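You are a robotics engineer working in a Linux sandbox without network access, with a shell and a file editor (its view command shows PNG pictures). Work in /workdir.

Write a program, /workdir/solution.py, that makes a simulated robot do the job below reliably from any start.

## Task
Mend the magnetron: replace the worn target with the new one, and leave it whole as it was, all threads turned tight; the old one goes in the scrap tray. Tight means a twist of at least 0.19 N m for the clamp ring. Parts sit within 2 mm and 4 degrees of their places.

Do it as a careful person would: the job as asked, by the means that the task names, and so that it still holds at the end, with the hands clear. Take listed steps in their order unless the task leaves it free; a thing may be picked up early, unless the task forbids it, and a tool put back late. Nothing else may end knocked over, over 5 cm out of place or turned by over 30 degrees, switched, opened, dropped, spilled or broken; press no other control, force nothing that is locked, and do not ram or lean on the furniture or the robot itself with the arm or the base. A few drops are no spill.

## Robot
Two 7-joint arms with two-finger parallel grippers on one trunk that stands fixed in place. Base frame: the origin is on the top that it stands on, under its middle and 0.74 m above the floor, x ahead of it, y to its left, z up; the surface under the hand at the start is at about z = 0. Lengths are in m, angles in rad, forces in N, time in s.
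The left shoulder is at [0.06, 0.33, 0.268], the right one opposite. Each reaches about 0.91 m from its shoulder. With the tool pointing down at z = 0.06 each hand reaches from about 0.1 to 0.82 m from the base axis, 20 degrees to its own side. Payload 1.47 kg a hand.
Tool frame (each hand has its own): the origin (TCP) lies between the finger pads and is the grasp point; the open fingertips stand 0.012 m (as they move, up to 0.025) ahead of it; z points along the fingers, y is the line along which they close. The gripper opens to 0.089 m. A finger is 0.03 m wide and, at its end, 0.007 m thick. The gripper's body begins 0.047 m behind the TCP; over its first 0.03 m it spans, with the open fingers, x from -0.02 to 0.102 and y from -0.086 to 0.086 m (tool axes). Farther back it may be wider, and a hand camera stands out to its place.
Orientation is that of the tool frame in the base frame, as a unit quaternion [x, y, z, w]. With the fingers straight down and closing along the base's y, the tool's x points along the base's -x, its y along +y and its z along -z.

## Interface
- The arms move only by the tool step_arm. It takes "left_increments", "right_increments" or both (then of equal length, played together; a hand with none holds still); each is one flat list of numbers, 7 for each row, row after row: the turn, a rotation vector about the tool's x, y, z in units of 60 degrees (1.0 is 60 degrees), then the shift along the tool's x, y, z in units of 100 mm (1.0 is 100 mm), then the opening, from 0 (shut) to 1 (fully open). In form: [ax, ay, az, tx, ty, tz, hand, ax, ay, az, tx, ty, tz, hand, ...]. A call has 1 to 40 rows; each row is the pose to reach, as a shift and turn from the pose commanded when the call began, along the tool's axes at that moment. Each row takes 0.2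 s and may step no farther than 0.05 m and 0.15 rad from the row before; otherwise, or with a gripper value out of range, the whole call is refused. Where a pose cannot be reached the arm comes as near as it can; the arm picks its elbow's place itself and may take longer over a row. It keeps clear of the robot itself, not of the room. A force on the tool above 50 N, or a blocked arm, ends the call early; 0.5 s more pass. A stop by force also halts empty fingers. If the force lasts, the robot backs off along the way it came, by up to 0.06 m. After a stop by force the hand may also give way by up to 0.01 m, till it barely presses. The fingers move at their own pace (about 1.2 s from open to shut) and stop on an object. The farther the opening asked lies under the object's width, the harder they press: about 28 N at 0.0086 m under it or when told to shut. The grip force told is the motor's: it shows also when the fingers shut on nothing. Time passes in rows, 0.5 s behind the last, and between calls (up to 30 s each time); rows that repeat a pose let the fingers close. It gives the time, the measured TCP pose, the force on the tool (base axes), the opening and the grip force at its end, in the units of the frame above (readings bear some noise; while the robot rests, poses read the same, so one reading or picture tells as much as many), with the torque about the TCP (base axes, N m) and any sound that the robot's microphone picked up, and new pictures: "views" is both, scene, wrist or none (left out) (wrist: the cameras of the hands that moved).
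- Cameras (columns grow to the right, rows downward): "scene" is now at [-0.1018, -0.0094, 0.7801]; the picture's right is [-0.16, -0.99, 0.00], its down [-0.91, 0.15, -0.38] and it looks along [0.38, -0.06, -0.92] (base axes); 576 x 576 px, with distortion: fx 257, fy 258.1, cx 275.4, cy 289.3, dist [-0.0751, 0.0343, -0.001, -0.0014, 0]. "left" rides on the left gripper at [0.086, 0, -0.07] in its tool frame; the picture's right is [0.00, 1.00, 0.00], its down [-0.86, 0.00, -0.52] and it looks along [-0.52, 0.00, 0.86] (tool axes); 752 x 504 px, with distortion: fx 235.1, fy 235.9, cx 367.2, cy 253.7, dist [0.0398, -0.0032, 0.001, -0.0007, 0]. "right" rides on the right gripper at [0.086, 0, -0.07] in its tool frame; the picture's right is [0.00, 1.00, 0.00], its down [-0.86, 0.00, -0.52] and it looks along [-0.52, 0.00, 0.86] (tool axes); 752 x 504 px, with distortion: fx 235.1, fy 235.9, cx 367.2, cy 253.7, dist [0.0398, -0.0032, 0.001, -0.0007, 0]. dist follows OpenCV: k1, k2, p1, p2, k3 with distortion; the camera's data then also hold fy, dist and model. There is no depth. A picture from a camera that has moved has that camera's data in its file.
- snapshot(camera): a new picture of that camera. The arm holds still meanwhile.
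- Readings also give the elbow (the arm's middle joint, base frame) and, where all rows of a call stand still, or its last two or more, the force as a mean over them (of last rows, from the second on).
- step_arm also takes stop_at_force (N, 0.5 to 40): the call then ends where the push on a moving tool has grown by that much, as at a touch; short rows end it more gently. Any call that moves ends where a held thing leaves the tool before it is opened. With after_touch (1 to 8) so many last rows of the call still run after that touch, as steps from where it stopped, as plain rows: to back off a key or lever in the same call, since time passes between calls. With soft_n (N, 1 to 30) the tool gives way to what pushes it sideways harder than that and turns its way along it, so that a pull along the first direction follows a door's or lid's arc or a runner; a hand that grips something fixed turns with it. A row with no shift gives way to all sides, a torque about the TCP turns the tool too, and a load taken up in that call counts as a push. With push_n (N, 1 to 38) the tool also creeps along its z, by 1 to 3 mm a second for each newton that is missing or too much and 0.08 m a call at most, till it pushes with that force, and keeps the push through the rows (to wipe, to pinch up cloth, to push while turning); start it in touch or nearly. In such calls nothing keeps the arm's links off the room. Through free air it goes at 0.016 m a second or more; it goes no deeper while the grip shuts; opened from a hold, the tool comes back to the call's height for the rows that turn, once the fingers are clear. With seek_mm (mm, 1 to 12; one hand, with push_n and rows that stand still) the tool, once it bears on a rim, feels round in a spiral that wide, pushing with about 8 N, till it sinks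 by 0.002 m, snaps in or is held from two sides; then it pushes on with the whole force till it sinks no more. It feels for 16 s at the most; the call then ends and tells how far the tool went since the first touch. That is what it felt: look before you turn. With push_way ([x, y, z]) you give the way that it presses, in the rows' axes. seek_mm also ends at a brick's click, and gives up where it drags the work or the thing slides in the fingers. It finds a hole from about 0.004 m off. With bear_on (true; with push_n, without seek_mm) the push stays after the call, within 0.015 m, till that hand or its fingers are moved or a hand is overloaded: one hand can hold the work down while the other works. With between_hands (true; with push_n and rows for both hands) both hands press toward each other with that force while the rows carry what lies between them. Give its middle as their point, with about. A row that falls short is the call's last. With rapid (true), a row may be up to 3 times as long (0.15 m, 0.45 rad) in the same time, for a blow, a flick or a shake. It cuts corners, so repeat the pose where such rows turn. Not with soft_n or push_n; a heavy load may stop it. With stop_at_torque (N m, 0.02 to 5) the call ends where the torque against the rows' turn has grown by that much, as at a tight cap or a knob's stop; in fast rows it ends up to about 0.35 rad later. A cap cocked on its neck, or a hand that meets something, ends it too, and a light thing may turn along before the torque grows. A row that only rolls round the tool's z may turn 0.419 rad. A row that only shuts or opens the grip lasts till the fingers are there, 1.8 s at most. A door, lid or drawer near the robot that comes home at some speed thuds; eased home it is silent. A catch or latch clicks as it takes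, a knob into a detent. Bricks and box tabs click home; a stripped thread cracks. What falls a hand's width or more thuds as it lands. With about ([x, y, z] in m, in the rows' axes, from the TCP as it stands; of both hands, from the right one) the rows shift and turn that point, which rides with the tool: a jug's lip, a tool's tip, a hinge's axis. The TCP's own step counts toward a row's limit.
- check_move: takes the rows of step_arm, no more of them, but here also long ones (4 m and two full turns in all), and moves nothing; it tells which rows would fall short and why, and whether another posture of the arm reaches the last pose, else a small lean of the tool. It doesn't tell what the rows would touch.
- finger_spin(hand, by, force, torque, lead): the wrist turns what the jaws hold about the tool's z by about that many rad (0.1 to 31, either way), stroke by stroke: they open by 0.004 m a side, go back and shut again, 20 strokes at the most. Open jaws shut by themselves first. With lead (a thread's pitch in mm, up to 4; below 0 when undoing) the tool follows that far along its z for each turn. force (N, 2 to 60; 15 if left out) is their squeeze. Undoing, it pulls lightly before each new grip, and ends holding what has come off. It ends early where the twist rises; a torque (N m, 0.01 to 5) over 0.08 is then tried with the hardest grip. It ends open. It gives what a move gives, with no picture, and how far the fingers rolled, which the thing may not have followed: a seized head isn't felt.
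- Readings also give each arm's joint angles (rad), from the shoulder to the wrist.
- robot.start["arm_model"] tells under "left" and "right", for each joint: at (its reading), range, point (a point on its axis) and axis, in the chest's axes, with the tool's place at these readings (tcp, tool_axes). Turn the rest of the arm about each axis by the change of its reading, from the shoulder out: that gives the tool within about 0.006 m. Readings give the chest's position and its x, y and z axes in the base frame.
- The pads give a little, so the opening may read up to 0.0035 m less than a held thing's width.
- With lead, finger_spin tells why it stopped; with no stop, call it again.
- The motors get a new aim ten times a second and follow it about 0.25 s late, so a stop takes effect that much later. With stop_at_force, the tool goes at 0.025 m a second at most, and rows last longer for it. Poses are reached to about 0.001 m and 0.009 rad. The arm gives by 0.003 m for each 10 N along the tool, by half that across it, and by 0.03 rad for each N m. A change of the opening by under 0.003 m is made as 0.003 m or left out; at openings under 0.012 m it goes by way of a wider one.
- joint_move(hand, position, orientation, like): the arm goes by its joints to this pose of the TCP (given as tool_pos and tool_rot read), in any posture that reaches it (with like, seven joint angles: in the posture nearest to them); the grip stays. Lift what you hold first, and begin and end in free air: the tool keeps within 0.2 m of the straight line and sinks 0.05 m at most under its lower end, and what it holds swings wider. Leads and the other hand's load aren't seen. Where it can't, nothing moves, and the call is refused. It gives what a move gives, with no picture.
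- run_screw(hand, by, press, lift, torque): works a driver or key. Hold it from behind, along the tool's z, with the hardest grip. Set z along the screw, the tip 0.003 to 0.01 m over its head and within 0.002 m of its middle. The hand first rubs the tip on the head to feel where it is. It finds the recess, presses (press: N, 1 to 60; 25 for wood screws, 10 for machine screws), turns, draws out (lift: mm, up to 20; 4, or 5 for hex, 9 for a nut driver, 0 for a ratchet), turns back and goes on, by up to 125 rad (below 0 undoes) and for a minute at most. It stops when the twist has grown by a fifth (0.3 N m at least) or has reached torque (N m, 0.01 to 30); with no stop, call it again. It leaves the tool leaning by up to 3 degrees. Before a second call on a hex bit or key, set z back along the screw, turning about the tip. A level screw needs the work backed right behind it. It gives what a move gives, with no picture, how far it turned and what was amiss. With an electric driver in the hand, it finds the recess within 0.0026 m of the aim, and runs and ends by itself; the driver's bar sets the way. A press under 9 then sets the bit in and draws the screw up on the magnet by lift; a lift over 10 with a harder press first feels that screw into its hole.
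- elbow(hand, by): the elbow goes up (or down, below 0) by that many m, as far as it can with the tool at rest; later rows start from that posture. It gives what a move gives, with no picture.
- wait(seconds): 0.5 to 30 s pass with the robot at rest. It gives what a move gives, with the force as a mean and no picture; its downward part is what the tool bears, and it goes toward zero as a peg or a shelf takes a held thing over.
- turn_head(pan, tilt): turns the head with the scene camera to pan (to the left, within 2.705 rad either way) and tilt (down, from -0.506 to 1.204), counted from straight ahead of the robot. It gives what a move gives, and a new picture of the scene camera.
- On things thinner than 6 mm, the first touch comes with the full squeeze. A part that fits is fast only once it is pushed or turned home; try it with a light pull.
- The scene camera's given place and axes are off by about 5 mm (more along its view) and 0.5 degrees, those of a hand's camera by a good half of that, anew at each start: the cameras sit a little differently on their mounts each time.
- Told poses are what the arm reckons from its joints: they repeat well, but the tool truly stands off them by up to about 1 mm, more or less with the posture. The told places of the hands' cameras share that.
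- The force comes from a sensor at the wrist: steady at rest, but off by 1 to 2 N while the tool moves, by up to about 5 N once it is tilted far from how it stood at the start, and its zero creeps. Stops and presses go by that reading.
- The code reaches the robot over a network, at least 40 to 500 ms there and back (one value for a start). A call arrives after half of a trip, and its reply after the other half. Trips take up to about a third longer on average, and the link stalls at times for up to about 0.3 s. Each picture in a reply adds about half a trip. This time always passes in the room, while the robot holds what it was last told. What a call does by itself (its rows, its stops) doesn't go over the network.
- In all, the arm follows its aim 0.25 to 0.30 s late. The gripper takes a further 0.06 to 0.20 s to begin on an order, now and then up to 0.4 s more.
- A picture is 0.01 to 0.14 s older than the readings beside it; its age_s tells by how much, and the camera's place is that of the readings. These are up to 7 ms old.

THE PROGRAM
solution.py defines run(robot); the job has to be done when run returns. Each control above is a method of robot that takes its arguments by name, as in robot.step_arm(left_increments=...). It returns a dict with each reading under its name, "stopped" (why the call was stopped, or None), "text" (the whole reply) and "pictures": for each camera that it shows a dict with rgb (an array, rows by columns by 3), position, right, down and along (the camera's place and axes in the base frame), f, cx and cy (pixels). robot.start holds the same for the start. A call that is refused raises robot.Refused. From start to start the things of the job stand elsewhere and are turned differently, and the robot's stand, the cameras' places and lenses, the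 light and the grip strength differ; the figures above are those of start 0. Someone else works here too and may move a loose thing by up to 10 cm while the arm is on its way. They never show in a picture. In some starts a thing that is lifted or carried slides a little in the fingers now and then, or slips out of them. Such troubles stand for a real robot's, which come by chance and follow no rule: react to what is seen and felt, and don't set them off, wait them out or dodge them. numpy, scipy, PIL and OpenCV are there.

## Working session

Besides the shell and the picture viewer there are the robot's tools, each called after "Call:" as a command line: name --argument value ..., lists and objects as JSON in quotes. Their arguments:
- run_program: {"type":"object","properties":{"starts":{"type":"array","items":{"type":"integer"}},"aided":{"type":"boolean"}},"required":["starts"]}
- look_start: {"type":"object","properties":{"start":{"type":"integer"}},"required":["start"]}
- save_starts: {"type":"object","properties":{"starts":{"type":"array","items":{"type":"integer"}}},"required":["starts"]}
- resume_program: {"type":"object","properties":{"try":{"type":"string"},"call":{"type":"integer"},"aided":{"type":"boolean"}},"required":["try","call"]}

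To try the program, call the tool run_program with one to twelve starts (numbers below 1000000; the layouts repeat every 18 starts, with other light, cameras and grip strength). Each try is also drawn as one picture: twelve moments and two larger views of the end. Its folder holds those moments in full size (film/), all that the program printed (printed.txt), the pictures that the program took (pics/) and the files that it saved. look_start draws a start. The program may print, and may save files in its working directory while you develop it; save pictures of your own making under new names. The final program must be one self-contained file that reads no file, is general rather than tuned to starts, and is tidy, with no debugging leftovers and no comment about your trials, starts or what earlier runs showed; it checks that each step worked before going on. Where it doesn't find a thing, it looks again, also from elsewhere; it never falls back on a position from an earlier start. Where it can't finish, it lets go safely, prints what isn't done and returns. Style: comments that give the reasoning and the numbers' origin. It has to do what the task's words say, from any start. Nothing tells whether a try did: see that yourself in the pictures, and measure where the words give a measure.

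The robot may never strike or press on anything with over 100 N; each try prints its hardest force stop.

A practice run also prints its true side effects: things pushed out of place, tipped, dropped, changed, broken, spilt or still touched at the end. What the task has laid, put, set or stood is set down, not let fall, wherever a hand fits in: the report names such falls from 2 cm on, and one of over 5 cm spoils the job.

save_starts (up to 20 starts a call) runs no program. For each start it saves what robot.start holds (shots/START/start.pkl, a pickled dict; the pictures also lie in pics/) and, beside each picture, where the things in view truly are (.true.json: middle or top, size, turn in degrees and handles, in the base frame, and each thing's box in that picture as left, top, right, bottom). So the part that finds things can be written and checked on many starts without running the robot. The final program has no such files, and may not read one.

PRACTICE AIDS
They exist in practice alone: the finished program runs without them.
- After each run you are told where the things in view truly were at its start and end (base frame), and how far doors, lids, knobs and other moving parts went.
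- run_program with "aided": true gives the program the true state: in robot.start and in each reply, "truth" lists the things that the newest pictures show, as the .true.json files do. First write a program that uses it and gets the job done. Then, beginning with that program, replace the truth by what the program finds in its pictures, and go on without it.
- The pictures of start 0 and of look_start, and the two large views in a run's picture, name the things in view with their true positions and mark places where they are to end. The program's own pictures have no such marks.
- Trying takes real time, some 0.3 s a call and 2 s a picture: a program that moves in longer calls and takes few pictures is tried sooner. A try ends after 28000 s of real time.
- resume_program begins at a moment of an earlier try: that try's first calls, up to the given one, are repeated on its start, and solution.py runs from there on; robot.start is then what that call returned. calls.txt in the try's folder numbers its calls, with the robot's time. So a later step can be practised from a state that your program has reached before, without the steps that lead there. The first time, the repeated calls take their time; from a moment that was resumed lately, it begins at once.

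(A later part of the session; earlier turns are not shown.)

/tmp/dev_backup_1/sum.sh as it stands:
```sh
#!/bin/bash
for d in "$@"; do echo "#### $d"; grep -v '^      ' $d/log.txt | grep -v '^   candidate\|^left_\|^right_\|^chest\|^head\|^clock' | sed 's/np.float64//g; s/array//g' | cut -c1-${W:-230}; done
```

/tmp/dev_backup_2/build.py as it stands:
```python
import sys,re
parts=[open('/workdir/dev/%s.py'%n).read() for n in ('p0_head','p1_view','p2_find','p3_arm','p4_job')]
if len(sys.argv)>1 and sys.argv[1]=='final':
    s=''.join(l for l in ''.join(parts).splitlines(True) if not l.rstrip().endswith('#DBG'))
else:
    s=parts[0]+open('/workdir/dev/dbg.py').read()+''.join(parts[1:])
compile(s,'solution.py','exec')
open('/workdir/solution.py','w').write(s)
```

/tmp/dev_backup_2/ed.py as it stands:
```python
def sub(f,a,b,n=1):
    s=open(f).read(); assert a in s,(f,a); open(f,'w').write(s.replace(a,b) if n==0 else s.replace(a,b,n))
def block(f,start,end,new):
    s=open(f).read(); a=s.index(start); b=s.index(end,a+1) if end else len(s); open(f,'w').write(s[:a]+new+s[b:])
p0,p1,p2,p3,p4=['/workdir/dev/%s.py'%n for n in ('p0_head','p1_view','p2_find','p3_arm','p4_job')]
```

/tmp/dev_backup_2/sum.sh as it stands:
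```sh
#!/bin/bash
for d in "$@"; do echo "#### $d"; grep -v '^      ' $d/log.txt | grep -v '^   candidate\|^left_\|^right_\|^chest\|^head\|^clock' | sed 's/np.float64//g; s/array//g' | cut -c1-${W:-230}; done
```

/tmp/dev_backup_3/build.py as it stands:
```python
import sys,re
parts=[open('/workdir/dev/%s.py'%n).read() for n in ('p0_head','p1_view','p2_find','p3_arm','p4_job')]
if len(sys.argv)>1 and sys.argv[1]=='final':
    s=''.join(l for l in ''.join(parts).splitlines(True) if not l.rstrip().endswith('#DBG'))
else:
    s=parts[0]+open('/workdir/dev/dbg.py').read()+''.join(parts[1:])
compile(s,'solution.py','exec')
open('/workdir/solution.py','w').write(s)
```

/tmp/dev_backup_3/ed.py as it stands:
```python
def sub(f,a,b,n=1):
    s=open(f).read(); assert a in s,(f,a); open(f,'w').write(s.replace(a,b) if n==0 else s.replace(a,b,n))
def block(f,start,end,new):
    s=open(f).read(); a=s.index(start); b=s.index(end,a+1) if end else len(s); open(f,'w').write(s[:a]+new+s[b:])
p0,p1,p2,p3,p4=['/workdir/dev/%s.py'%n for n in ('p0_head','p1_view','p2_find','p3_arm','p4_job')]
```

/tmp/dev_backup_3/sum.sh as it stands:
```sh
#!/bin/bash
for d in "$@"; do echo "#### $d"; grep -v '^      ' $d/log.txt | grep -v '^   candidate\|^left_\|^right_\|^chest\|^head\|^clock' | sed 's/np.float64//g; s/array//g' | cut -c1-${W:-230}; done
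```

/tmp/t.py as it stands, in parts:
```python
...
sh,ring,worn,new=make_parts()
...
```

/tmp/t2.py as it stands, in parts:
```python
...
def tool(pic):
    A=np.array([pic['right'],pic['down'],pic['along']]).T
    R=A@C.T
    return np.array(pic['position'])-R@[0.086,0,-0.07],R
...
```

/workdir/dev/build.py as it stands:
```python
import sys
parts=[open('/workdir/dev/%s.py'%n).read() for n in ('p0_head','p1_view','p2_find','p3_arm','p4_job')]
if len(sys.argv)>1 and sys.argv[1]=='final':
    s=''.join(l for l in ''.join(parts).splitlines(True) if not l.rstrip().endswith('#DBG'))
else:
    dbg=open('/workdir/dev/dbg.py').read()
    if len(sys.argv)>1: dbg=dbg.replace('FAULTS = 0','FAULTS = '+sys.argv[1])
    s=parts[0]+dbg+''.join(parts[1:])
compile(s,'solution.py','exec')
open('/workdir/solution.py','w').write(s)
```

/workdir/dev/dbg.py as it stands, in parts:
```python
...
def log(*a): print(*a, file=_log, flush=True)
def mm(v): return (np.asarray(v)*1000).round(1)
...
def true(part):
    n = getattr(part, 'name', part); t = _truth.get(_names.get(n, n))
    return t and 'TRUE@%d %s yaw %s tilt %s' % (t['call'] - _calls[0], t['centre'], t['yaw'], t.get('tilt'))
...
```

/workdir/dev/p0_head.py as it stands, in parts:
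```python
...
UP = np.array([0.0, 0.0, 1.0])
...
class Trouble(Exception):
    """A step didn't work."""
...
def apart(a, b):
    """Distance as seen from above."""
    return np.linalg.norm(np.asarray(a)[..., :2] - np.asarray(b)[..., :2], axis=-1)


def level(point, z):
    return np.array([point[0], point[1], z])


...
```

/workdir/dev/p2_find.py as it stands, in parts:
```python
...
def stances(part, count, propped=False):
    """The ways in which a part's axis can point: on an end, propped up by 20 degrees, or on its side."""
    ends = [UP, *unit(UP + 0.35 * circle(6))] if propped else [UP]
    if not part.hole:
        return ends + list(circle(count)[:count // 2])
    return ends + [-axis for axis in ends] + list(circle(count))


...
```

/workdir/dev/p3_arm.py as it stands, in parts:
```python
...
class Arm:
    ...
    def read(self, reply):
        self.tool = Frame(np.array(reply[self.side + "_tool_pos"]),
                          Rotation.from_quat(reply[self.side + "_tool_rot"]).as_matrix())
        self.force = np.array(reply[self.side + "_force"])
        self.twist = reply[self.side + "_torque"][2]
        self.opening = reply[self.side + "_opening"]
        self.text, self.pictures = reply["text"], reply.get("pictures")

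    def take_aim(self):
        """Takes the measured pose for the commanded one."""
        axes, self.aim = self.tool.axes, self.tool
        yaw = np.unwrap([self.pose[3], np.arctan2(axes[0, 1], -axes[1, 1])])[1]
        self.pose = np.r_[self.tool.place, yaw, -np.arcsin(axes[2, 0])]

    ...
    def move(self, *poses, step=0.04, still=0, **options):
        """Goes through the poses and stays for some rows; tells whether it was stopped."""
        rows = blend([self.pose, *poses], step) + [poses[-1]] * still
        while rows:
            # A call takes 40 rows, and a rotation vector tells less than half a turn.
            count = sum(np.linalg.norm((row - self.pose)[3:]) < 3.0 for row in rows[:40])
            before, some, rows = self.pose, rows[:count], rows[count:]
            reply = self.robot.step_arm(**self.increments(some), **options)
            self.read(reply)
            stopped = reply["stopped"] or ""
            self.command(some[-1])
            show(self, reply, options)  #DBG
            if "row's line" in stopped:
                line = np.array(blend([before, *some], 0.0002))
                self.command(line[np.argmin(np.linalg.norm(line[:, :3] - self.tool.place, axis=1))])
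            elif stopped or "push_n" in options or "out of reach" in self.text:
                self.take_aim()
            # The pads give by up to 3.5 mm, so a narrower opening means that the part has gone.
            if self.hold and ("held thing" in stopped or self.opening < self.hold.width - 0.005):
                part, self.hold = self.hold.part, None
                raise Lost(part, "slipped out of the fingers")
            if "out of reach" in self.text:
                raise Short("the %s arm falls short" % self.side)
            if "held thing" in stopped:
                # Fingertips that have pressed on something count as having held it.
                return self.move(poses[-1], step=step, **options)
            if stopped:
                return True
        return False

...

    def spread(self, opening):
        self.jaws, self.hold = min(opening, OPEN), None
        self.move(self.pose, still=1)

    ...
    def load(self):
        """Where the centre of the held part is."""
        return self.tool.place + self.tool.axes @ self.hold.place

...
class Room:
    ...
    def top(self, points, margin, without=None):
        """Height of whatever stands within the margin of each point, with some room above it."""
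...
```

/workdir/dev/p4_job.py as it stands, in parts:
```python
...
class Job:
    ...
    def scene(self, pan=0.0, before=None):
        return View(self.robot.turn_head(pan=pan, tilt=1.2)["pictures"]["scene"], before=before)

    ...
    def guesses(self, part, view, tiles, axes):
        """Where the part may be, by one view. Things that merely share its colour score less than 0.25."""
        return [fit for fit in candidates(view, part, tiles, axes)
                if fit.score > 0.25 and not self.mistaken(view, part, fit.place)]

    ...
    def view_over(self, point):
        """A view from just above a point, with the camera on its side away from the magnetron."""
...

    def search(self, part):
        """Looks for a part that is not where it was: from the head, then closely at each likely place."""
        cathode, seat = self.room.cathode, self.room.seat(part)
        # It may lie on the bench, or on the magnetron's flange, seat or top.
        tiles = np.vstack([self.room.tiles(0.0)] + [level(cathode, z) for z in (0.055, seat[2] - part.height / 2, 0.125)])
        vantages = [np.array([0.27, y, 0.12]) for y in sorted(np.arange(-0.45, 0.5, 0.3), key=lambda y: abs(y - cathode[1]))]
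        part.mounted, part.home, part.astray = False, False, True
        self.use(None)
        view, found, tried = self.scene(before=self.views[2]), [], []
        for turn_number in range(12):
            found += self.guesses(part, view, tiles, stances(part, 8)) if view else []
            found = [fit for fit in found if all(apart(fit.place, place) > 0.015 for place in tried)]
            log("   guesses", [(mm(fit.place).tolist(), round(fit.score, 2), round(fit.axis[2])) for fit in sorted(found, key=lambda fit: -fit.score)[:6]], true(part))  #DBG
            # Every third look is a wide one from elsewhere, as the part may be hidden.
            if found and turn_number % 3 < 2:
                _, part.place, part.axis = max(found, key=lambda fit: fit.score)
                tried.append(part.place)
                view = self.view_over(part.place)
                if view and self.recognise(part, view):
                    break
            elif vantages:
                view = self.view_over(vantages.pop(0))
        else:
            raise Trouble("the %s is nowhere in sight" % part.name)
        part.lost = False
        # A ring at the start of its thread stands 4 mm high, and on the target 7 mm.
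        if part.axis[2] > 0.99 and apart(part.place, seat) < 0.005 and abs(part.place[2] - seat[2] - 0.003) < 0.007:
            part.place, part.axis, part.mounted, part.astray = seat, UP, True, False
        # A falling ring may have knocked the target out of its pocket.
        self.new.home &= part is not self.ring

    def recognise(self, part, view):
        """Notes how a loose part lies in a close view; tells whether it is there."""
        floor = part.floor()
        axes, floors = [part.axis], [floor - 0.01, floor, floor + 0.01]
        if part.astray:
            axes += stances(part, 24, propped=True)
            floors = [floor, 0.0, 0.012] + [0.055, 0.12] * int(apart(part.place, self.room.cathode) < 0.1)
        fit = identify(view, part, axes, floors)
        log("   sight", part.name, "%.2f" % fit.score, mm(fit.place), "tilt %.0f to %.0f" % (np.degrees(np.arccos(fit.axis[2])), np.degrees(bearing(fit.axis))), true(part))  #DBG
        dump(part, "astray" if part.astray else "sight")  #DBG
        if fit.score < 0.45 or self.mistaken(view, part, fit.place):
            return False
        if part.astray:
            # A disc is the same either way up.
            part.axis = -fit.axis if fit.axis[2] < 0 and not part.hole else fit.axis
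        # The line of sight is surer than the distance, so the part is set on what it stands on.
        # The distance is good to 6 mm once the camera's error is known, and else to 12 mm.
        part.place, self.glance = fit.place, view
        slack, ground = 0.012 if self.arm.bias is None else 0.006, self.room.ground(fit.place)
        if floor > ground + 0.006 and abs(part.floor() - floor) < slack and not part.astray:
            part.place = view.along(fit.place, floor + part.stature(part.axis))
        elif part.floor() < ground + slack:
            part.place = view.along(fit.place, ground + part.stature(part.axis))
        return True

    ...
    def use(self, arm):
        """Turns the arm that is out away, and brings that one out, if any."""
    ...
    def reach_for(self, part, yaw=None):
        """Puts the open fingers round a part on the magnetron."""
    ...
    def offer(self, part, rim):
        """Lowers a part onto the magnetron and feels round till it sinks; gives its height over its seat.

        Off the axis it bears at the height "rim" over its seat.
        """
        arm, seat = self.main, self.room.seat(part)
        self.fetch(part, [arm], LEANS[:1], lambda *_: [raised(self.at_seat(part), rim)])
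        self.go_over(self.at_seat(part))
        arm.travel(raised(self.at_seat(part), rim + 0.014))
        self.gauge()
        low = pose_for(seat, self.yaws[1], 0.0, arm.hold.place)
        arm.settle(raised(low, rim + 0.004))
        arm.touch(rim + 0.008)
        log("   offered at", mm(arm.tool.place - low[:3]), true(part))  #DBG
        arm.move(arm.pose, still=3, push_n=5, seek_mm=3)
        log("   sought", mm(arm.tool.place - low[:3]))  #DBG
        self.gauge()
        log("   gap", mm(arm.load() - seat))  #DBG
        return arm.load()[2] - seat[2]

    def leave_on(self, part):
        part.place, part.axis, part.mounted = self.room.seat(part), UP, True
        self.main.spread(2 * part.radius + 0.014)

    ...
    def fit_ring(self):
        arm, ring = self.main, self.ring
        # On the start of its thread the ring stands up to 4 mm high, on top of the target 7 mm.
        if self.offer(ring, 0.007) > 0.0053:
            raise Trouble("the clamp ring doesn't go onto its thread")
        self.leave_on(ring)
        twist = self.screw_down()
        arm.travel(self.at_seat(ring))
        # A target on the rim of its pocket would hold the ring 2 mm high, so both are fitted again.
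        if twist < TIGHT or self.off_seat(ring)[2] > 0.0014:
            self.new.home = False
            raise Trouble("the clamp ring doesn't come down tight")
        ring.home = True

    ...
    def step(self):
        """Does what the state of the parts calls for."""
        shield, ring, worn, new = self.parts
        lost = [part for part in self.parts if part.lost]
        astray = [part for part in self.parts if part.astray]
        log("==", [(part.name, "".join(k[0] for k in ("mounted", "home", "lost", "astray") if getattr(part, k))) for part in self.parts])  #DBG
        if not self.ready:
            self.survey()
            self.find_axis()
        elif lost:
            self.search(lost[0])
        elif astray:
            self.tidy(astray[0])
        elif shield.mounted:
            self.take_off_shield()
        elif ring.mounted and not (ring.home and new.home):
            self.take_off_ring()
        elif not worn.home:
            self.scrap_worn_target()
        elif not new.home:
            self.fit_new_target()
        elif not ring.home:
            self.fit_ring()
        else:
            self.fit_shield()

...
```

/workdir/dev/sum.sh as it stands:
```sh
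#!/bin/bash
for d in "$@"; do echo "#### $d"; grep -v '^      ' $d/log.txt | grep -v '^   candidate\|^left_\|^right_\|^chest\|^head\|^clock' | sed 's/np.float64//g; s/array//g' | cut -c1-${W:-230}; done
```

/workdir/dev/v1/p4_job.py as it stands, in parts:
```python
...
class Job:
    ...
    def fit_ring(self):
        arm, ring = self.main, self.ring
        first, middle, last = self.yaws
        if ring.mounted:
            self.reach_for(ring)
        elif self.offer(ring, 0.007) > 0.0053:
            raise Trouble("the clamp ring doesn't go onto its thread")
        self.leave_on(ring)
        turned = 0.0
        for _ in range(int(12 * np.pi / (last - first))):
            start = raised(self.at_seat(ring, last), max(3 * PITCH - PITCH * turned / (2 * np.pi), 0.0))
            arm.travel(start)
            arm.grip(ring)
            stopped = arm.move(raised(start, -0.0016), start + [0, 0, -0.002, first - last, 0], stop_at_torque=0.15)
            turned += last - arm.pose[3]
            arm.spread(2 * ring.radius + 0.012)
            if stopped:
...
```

```bash
cd /workdir && python3 - <<'EOF'
exec(open('dev/ed.py').read())
sub(p3,'''                part, self.hold = self.hold.part, None
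                raise''','''                part = self.hold.part
                part.place, self.hold = self.load(), None
                raise''')
sub(p3,'''    def spread(self, opening):''','''    def ease(self):
        """Gives way to a sideways push, at the arm's 3 N a millimetre."""
        for _ in range(3):
            if np.hypot(*self.force[:2]) > 3:
                self.move(self.pose + np.r_[self.force[:2] / 3000, 0, 0, 0], still=1)
                self.take_aim()

    def spread(self, opening):''')
sub(p4,'''        log("   sought", mm(arm.tool.place - low[:3]))  #DBG
''','''        arm.ease()
        log("   sought", mm(arm.tool.place - low[:3]), arm.force)  #DBG
''')
sub(p4,'''        if self.offer(ring, 0.007) > 0.0053:
            raise Trouble("the clamp ring doesn't go onto its thread")
        self.leave_on(ring)
''','''        if ring.mounted:
            self.reach_for(ring)
        elif self.offer(ring, 0.007) > 0.0053:
            raise Trouble("the clamp ring doesn't go onto its thread")
        self.leave_on(ring)
''')
sub(p4,'''        elif ring.mounted and not (ring.home and new.home):''','''        elif ring.mounted and not new.home:''')
block(p4,'    def search(self, part):','    def recognise','''    def search(self, part):
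        """Looks for a part that is not where it was: from the head, then closely at each likely place."""
        cathode, seat = self.room.cathode, self.room.seat(part)
        # It may lie on the bench or on the magnetron's flange; if it fell there, on its seat or top.
        overhead = apart(part.place, cathode) < 0.12 and part.place[2] > 0.1
        levels = [0.055] + [seat[2] - part.height / 2, 0.125] * int(overhead)
        tiles = np.vstack([self.room.tiles(0.0)] + [level(cathode, z) for z in levels])
        vantages = [level(part.place, 0.12)] + [np.array([0.27, y, 0.12]) for y in np.arange(-0.45, 0.5, 0.3)]
        vantages.sort(key=lambda vantage: apart(vantage, part.place))
        part.mounted, part.home, part.astray = False, False, True
        # A falling ring may have knocked the target out of its pocket.
        self.new.home &= not (overhead and part is self.ring)
        self.use(None)
        view, found, tried = self.scene(before=self.views[2]), [], []
        for look in range(15):
            found += self.guesses(part, view, tiles, stances(part, 8)) if view else []
            found = [fit for fit in found if all(apart(fit.place, place) > 0.015 for place in tried)]
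            log("   guesses", [(mm(fit.place).tolist(), round(fit.score, 2), round(fit.axis[2])) for fit in sorted(found, key=lambda fit: -fit.score)[:6]], true(part))  #DBG
            # Places where the fingers have twice come up empty wait till the wide looks are done.
            fresh = [fit for fit in found
                     if not vantages or sum(apart(fit.place, pose) < 0.02 for pose in self.failed) < 2]
            # Every third look is a wide one from elsewhere, as the part may be hidden.
            if fresh and look % 3 < 2:
                _, part.place, part.axis = max(fresh, key=lambda fit: fit.score)
                tried.append(part.place)
                view = self.view_over(part.place)
                if view and self.recognise(part, view):
                    break
            else:
                view = self.view_over(vantages.pop(0)) if vantages else None
        else:
            raise Trouble("the %s is nowhere in sight" % part.name)
        part.lost = False
        # A ring at the start of its thread stands 4 mm high, and on the target 7 mm.
        if part.axis[2] > 0.99 and apart(part.place, seat) < 0.005 and abs(part.place[2] - seat[2] - 0.003) < 0.007:
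            part.place, part.axis, part.mounted, part.astray = seat, UP, True, False

''')
EOF
python3 dev/build.py 2 && python3 dev/lint.py | head -5; cp -r dev /tmp/dev_backup_4
```

```text
undefined []
unused []
self? []
long [147, 149, 156, 173, 176, 177, 380, 406, 434, 506, 507, 752, 883, 893, 897, 908, 911, 954, 1039, 1050, 1072, 1096, 1102, 1115, 1123, 1182, 1397]
```

Call:
run_program --starts '[21,22,23,26,30,18]' --aided true

```text
start 21: the program crashed; ended at 579 s after 314 calls; force stops 0; side effects: none; picture: runs/022_start21/film.png
truly, at the start (base frame, m): new target middle [0.21, 0.013, 0.023], turned -79.0 degrees; clamp ring middle [0.15, 0.2, 0.121], turned -90.0 degrees; ground shield middle [0.15, 0.2, 0.11], turned -90.0 degrees; worn target middle [0.15, 0.2, 0.123], turned -90.0 degrees; scrap top [0.19, 0.44, 0.004], turned -90.0 degrees; leaflet middle [0.443, 0.252, 0.133], turned -97.0 degrees; scrap tray middle [0.19, 0.44, 0.011], turned -90.0 degrees; vacuum fitting middle [0.552, 0.644, 0.02], turned -93.0 degrees; swab tub middle [0.548, 0.738, 0.069], turned -93.0 degrees; target rest middle [0.207, 0.012, 0.009], turned -79.0 degrees
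truly, at the end (base frame, m): new target middle [0.21, 0.013, 0.023], turned -79.0 degrees; clamp ring middle [0.38, -0.2, 0.009], turned -63.0 degrees; ground shield middle [0.36, -0.06, 0.025], turned -15.0 degrees; worn target middle [0.246, 0.19, 0.005], turned 127.0 degrees; target rest middle [0.207, 0.012, 0.009], turned -79.0 degrees; leaflet middle [0.444, 0.252, 0.133], turned -97.0 degrees; scrap tray middle [0.187, 0.446, 0.011], turned -88.0 degrees
Traceback (most recent call last):
  File "solution.py", line 1526, in run
    job.work()
    ~~~~~~~~^^
  File "solution.py", line 1501, in work
    self.step()
    ~~~~~~~~~^^
  File "solution.py", line 1466, in step
    self.tidy(astray[0])
    ~~~~~~~~~^^^^^^^^^^^
  File "solution.py", line 1182, in tidy
    if not self.take(part, self.arms, leans, lambda arm, hold: self.setdowns(arm, hold, self.parking(arm, part))):
           ~~~~~~~~~^^^^^^^^^^^^^^^^^^^^^^^^^^^^^^^^^^^^^^^^^^^^^^^^^^^^^^^^^^^^^^^^^^^^^^^^^^^^^^^^^^^^^^^^^^^^^
  File "solution.py", line 1104, in take
    self.pick(low, hold)
    ~~~~~~~~~^^^^^^^^^^^
  File "solution.py", line 1121, in pick
    self.sight(part)
    ~~~~~~~~~~^^^^^^
  File "solution.py", line 983, in sight
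    if not self.recognise(part, self.arm.look()):
           ~~~~~~~~~~~~~~^^^^^^^^^^^^^^^^^^^^^^^
  File "solution.py", line 964, in recognise
    fit = identify(view, part, axes, floors)
  File "solution.py", line 434, in identify
    return max((refine(view, part, fit) for fit in match(view, part, part.place, 0.02, axes, floors)[:6]), key=belief)
                                                   ~~~~~^^^^^^^^^^^^^^^^^^^^^^^^^^^^^^^^^^^^^^^^^^^^
  File "solution.py", line 368, in match
    found = [max((best_place(axis, floor) for floor in floors), key=lambda fit: fit.score) for axis in axes]
             ~~~^^^^^^^^^^^^^^^^^^^^^^^^^^^^^^^^^^^^^^^^^^^^^^^^^^^^^^^^^^^^^^^^^^^^^^^^^^
  File "solution.py", line 368, in <genexpr>
    found = [max((best_place(axis, floor) for floor in floors), key=lambda fit: fit.score) for axis in axes]
                  ~~~~~~~~~~^^^^^^^^^^^^^
  File "solution.py", line 363, in best_place
    edges = np.nan_to_num(view.sample(view.edges, places[:, None] + points))
                          ~~~~~~~~~~~^^^^^^^^^^^^^^^^^^^^^^^^^^^^^^^^^^^^^^
  File "solution.py", line 241, in sample
    values = cv2.remap(image, grid, None, cv2.INTER_LINEAR, borderValue=(np.nan,) * 4)
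cv2.error: OpenCV(4.12.0) /io/opencv/modules/imgproc/src/imgwarp.cpp:1703: error: (-215:Assertion failed) !_map1.empty() in function 'remap'

start 22: the program ran to its end; ended at 767 s after 371 calls; force stops 0; side effects: none; picture: runs/022_start22/film.png
truly, at the start (base frame, m): new target middle [0.137, -0.037, 0.023], turned -70.0 degrees; clamp ring middle [0.15, 0.2, 0.121], turned -90.0 degrees; ground shield middle [0.15, 0.2, 0.11], turned -90.0 degrees; worn target middle [0.15, 0.2, 0.123], turned -90.0 degrees; scrap top [0.19, 0.44, 0.004], turned -90.0 degrees; leaflet middle [0.44, 0.212, 0.133], turned -75.0 degrees; scrap tray middle [0.19, 0.44, 0.011], turned -90.0 degrees
truly, at the end (base frame, m): new target middle [0.15, 0.2, 0.123], turned -147.0 degrees; clamp ring middle [0.15, 0.2, 0.121], turned -24.0 degrees; ground shield middle [0.15, 0.2, 0.11], turned -90.0 degrees; worn target middle [0.197, 0.46, 0.009], turned -30.0 degrees; scrap top [0.19, 0.44, 0.004], turned -90.0 degrees

start 23: the program ran to its end; ended at 912 s after 466 calls; force stops 0; side effects: none; picture: runs/022_start23/film.png
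truly, at the start (base frame, m): new target middle [0.212, -0.032, 0.023], turned -84.0 degrees; clamp ring middle [0.15, 0.2, 0.121], turned -90.0 degrees; ground shield middle [0.15, 0.2, 0.11], turned -90.0 degrees; worn target middle [0.15, 0.2, 0.123], turned -90.0 degrees; scrap top [0.19, 0.44, 0.004], turned -90.0 degrees; leaflet middle [0.439, 0.276, 0.133], turned -76.0 degrees; scrap tray middle [0.19, 0.44, 0.011], turned -90.0 degrees; target rest middle [0.209, -0.032, 0.009], turned -84.0 degrees
truly, at the end (base frame, m): new target middle [0.15, 0.2, 0.123], turned -174.0 degrees; clamp ring middle [0.15, 0.2, 0.121], turned -123.0 degrees; ground shield middle [0.15, 0.2, 0.11], turned 110.0 degrees; worn target middle [0.203, 0.461, 0.009], turned -30.0 degrees; scrap top [0.19, 0.44, 0.004], turned -90.0 degrees

start 26: the program ran to its end; ended at 796 s after 430 calls; force stops 0; side effects: none; picture: runs/022_start26/film.png
truly, at the start (base frame, m): new target middle [0.236, -0.433, 0.023], turned -70.0 degrees; clamp ring middle [0.15, -0.2, 0.121], turned -90.0 degrees; ground shield middle [0.15, -0.2, 0.11], turned -90.0 degrees; worn target middle [0.15, -0.2, 0.123], turned -90.0 degrees; scrap top [0.19, 0.04, 0.004], turned -90.0 degrees; leaflet middle [0.467, -0.304, 0.133], turned -98.0 degrees; target rest middle [0.234, -0.434, 0.009], turned -70.0 degrees; scrap tray middle [0.19, 0.04, 0.011], turned -90.0 degrees; vacuum fitting middle [0.552, 0.244, 0.02], turned -93.0 degrees
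truly, at the end (base frame, m): new target middle [0.15, -0.2, 0.123], turned 95.0 degrees; clamp ring middle [0.15, -0.2, 0.121], turned -40.0 degrees; ground shield middle [0.15, -0.2, 0.11], turned -92.0 degrees; worn target middle [0.193, 0.044, 0.009], turned 11.0 degrees; scrap top [0.19, 0.041, 0.004], turned -89.0 degrees; swab tub middle [0.548, 0.338, 0.069], turned -93.0 degrees

start 30: the program crashed; ended at 157 s after 99 calls; force stops 0; side effects: none; picture: runs/022_start30/film.png
truly, at the start (base frame, m): new target middle [0.273, -0.355, 0.023], turned -93.0 degrees; clamp ring middle [0.15, -0.2, 0.121], turned -90.0 degrees; ground shield middle [0.15, -0.2, 0.11], turned -90.0 degrees; worn target middle [0.15, -0.2, 0.123], turned -90.0 degrees; scrap top [0.19, 0.04, 0.004], turned -90.0 degrees; leaflet middle [0.467, -0.257, 0.133], turned -100.0 degrees; target rest middle [0.27, -0.355, 0.009], turned -93.0 degrees; scrap tray middle [0.19, 0.04, 0.011], turned -90.0 degrees
truly, at the end (base frame, m): new target middle [0.273, -0.355, 0.023], turned -93.0 degrees; clamp ring middle [0.15, -0.2, 0.121], turned -89.0 degrees; ground shield middle [0.305, -0.244, 0.029], turned -120.0 degrees; worn target middle [0.15, -0.2, 0.123], turned -90.0 degrees; scrap top [0.19, 0.04, 0.004], turned -90.0 degrees; target rest middle [0.27, -0.355, 0.009], turned -93.0 degrees; scrap tray middle [0.19, 0.04, 0.011], turned -90.0 degrees; leaflet middle [0.48, -0.261, 0.133], turned -103.0 degrees
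Traceback (most recent call last):
  File "solution.py", line 1526, in run
    job.work()
    ~~~~~~~~^^
  File "solution.py", line 1501, in work
    self.step()
    ~~~~~~~~~^^
  File "solution.py", line 1464, in step
    self.search(lost[0])
    ~~~~~~~~~~~^^^^^^^^^
  File "solution.py", line 946, in search
    if view and self.recognise(part, view):
                ~~~~~~~~~~~~~~^^^^^^^^^^^^
  File "solution.py", line 964, in recognise
    fit = identify(view, part, axes, floors)
  File "solution.py", line 434, in identify
    return max((refine(view, part, fit) for fit in match(view, part, part.place, 0.02, axes, floors)[:6]), key=belief)
                                                   ~~~~~^^^^^^^^^^^^^^^^^^^^^^^^^^^^^^^^^^^^^^^^^^^^
  File "solution.py", line 368, in match
    found = [max((best_place(axis, floor) for floor in floors), key=lambda fit: fit.score) for axis in axes]
             ~~~^^^^^^^^^^^^^^^^^^^^^^^^^^^^^^^^^^^^^^^^^^^^^^^^^^^^^^^^^^^^^^^^^^^^^^^^^^
  File "solution.py", line 368, in <genexpr>
    found = [max((best_place(axis, floor) for floor in floors), key=lambda fit: fit.score) for axis in axes]
                  ~~~~~~~~~~^^^^^^^^^^^^^
  File "solution.py", line 363, in best_place
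    edges = np.nan_to_num(view.sample(view.edges, places[:, None] + points))
                          ~~~~~~~~~~~^^^^^^^^^^^^^^^^^^^^^^^^^^^^^^^^^^^^^^
  File "solution.py", line 241, in sample
    values = cv2.remap(image, grid, None, cv2.INTER_LINEAR, borderValue=(np.nan,) * 4)
cv2.error: OpenCV(4.12.0) /io/opencv/modules/imgproc/src/imgwarp.cpp:1703: error: (-215:Assertion failed) !_map1.empty() in function 'remap'

start 18: the program ran to its end; ended at 1416 s after 826 calls; force stops 0; side effects: none; picture: runs/022_start18/film.png
truly, at the start (base frame, m): new target middle [0.273, -0.216, 0.023], turned -113.0 degrees; clamp ring middle [0.15, -0.1, 0.121], turned -90.0 degrees; ground shield middle [0.15, -0.1, 0.11], turned -90.0 degrees; worn target middle [0.15, -0.1, 0.123], turned -90.0 degrees; scrap top [0.19, 0.14, 0.004], turned -90.0 degrees; leaflet middle [0.487, -0.003, 0.133], turned -85.0 degrees; target rest middle [0.27, -0.215, 0.009], turned -113.0 degrees; scrap tray middle [0.19, 0.14, 0.011], turned -90.0 degrees
truly, at the end (base frame, m): new target middle [0.273, -0.216, 0.023], turned -113.0 degrees; clamp ring middle [0.315, 0.016, 0.025], turned -134.0 degrees; ground shield middle [0.32, -0.08, 0.025], turned -165.0 degrees; worn target middle [0.15, -0.1, 0.123], turned -90.0 degrees; scrap top [0.19, 0.14, 0.004], turned -90.0 degrees; swab tub middle [0.548, 0.438, 0.069], turned -93.0 degrees
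Stopped: the clamp ring is not where it was. Not done: scrapping the worn target, fitting the new target, tightening the clamp ring on it, pressing the shield home.
```

```bash
cd /workdir; W=260 dev/sum.sh runs/022_start21 runs/022_start30 | grep -v 'measure\|hold \[\|^leaflet\|^found\|^axis\|^bias'
```

```text
#### runs/022_start21
== [('shield', 'mh'), ('clamp ring', 'mh'), ('worn target', 'm'), ('new target', '')]
tray 0.9926278591156006 [0.19 0.44 0.  ] 0.0 TRUE@-6 [0.19, 0.44, 0.011] yaw -90.0 tilt 0
== [('shield', 'mh'), ('clamp ring', 'mh'), ('worn target', 'm'), ('new target', '')]
   sight shield 0.79 [360.1 -59.8  22.9] tilt 1 to -149 TRUE@0 [0.36, -0.06, 0.025] yaw -15.0 tilt 0
== [('shield', ''), ('clamp ring', 'mh'), ('worn target', 'm'), ('new target', '')]
ring free after 3.0000000000000004
FAULT clamp ring at [173.7 158.5 169.5]
!! TROUBLE Lost('the clamp ring slipped out of the fingers') TRUE@0 [0.287, 0.095, 0.009] yaw 44.0 tilt 0
== [('shield', ''), ('clamp ring', 'l'), ('worn target', 'm'), ('new target', '')]
   guesses [([288.1, 96.3, 9.0], 0.88, 1), ([288.2, 99.6, 9.0], 0.84, 1), ([291.2, 94.7, 24.5], 0.58, 0), ([299.1, 99.1, 9.0], 0.52, -1)] TRUE@0 [0.287, 0.095, 0.009] yaw 44.0 tilt 0
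   sight clamp ring 0.85 [286.8  95.    5.8] tilt 0 to 107 TRUE@0 [0.287, 0.095, 0.009] yaw 44.0 tilt 0
== [('shield', ''), ('clamp ring', 'a'), ('worn target', 'm'), ('new target', '')]
   plan right cost 0.7 [287.5  93.9  25.5] [150.   0.   0.] width 0.049 False
   plan right cost 1.3 [287.5  93.9  25.5] [180.   0.   0.] width 0.049 False
   plan right cost 1.6 [287.5  93.9  25.5] [120.   0.   0.] width 0.049 True
   sight clamp ring 0.92 [287.   94.7   6.5] tilt 1 to -73 TRUE@0 [0.287, 0.095, 0.009] yaw 44.0 tilt 0
   sight clamp ring 0.83 [287.2  95.2   8.3] tilt 1 to -80 TRUE@0 [0.287, 0.095, 0.009] yaw 44.0 tilt 0
   sight clamp ring 0.90 [ 380.9 -199.4    6.9] tilt 2 to -176 TRUE@0 [0.38, -0.2, 0.009] yaw -63.0 tilt 0
== [('shield', ''), ('clamp ring', ''), ('worn target', 'm'), ('new target', '')]
   plan left cost 2.2 [149.8 200.2 145. ] [-30.   0.   0.] width 0.038 True
FAULT worn target at [235.3 382.2 113.5]
!! TROUBLE Lost('the worn target slipped out of the fingers') TRUE@0 [0.242, 0.332, 0.005] yaw 58.0 tilt 180
== [('shield', ''), ('clamp ring', ''), ('worn target', 'l'), ('new target', '')]
   guesses [([244.3, 332.8, 5.0], 0.89, 1), ([244.3, 338.4, 5.0], 0.77, 1), ([191.9, 235.9, 5.0], 0.58, 1), ([168.3, 215.0, 60.0], 0.56, 1), ([177.1, 423.4, 19.0], 0.42, 0), ([195.7, 413.0, 5.0], 0.4, 1)] TRUE@0 [0.242, 0.332, 0.005] yaw 58.0 tilt 180
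   sight worn target 0.96 [241.8 332.2   1.7] tilt 4 to 87 TRUE@0 [0.242, 0.332, 0.005] yaw 58.0 tilt 180
== [('shield', ''), ('clamp ring', ''), ('worn target', 'a'), ('new target', '')]
   plan right cost 0.1 [242.9 334.   27. ] [90.  0.  0.] width 0.038 True
   sight worn target 0.97 [241.4 332.1   1.1] tilt 4 to 115 TRUE@0 [0.242, 0.332, 0.005] yaw 58.0 tilt 180
   sight worn target 0.91 [241.6 332.1   2.4] tilt 3 to 111 TRUE@0 [0.242, 0.332, 0.005] yaw 58.0 tilt 180
!! TROUBLE Lost('the worn target slipped out of the fingers') TRUE@0 [0.251, 0.298, 0.005] yaw 55.0 tilt 180
== [('shield', ''), ('clamp ring', ''), ('worn target', 'la'), ('new target', '')]
   guesses [([252.8, 298.7, 5.0], 0.9, 1), ([252.6, 296.8, 5.0], 0.89, 1), ([258.3, 298.3, 5.0], 0.75, 1), ([258.6, 297.1, 5.0], 0.72, 1), ([191.9, 235.9, 5.0], 0.55, 1), ([168.3, 215.0, 60.0], 0.53, 1)] TRUE@0 [0.251, 0.298, 0.005] yaw 55.0 tilt 180
   sight worn target 0.95 [251.8 298.4   2.8] tilt 2 to 48 TRUE@0 [0.251, 0.298, 0.005] yaw 55.0 tilt 180
== [('shield', ''), ('clamp ring', ''), ('worn target', 'a'), ('new target', '')]
   plan right cost 0.0 [252.6 298.9  27. ] [45.  0.  0.] width 0.038 True
   sight worn target 0.95 [251.3 298.6   1.9] tilt 3 to 78 TRUE@0 [0.251, 0.298, 0.005] yaw 55.0 tilt 180
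   sight worn target 0.84 [250.8 298.3   2.7] tilt 2 to 76 TRUE@0 [0.251, 0.298, 0.005] yaw 55.0 tilt 180
   sight worn target 0.97 [279.1  98.9   1.1] tilt 3 to 99 TRUE@0 [0.279, 0.098, 0.005] yaw 70.0 tilt 180
== [('shield', ''), ('clamp ring', ''), ('worn target', ''), ('new target', '')]
   plan right cost 1.2 [283.4 100.1  29.5] [165. -14. -14.] width 0.038 True
   plan left cost 1.3 [280.3 100.9  28.1] [-60.   0.   0.] width 0.038 True
   sight worn target 0.97 [278.4  98.9   2.4] tilt 3 to -83 TRUE@0 [0.279, 0.098, 0.005] yaw 70.0 tilt 180
   sight worn target 0.92 [277.9  99.6   3. ] tilt 3 to -98 TRUE@0 [0.279, 0.098, 0.005] yaw 70.0 tilt 180
!! TROUBLE Lost('the worn target slipped out of the fingers') TRUE@0 [0.246, 0.19, 0.005] yaw 127.0 tilt 180
== [('shield', ''), ('clamp ring', ''), ('worn target', 'l'), ('new target', '')]
   guesses [([248.2, 191.8, 5.0], 0.91, 1), ([168.3, 215.0, 60.0], 0.59, 1), ([191.9, 231.9, 5.0], 0.57, 1), ([252.6, 188.2, 19.0], 0.45, 0), ([248.1, 180.3, 5.0], 0.44, 1), ([185.8, 427.7, 19.0], 0.43, 0)] TRUE@0 [0.246, 0.19, 0.005] yaw 127.0 tilt 180
   sight worn target 0.95 [247.1 190.5   2.3] tilt 3 to 97 TRUE@0 [0.246, 0.19, 0.005] yaw 127.0 tilt 180
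== [('shield', ''), ('clamp ring', ''), ('worn target', 'a'), ('new target', '')]
   plan right cost 4.7 [261.2 187.8  29.6] [165. -29. -29.] width 0.038 True
   sight worn target 1.00 [245.1 189.8   0.3] tilt 3 to 119 TRUE@0 [0.246, 0.19, 0.005] yaw 127.0 tilt 180
#### runs/022_start30
== [('shield', 'mh'), ('clamp ring', 'mh'), ('worn target', 'm'), ('new target', '')]
tray 0.9968110918998718 [0.194 0.04  0.   ] 0.0 TRUE@-9 [0.19, 0.04, 0.011] yaw -90.0 tilt 0
== [('shield', 'mh'), ('clamp ring', 'mh'), ('worn target', 'm'), ('new target', '')]
FAULT shield at [ 163.1 -191.4  187.2]
!! TROUBLE Lost('the shield slipped out of the fingers') TRUE@0 [0.342, -0.18, 0.029] yaw 60.0 tilt 90
== [('shield', 'l'), ('clamp ring', 'mh'), ('worn target', 'm'), ('new target', '')]
   guesses [([175.8, -224.2, 25.0], 0.66, 1), ([178.7, -224.0, 25.0], 0.66, 1), ([178.9, -221.1, 25.0], 0.64, 1), ([175.6, -220.7, 25.0], 0.63, 1), ([159.7, -205.0, 80.0], 0.62, 1), ([145.3, -195.5, 109.1], 0.6, 1)] TRUE@0 [0.305, -0.244, 0.029] yaw -120.0 til
   sight shield 0.45 [ 157.1 -209.1   33.6] tilt 87 to 124 TRUE@0 [0.305, -0.244, 0.029] yaw -120.0 tilt 90
== [('shield', 'a'), ('clamp ring', 'mh'), ('worn target', 'm'), ('new target', '')]
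!! TROUBLE Lost("the shield is out of both arms' reach") TRUE@0 [0.305, -0.244, 0.029] yaw -120.0 tilt 90
== [('shield', 'la'), ('clamp ring', 'mh'), ('worn target', 'm'), ('new target', '')]
   guesses [([178.9, -221.1, 25.0], 0.65, 1), ([159.7, -205.0, 80.0], 0.64, 1), ([170.5, -219.0, 25.0], 0.64, 1), ([178.7, -224.0, 25.0], 0.62, 1), ([180.7, -220.7, 25.0], 0.61, 1), ([251.2, -342.4, 25.0], 0.53, -1)] TRUE@0 [0.305, -0.244, 0.029] yaw -120.0 ti
```

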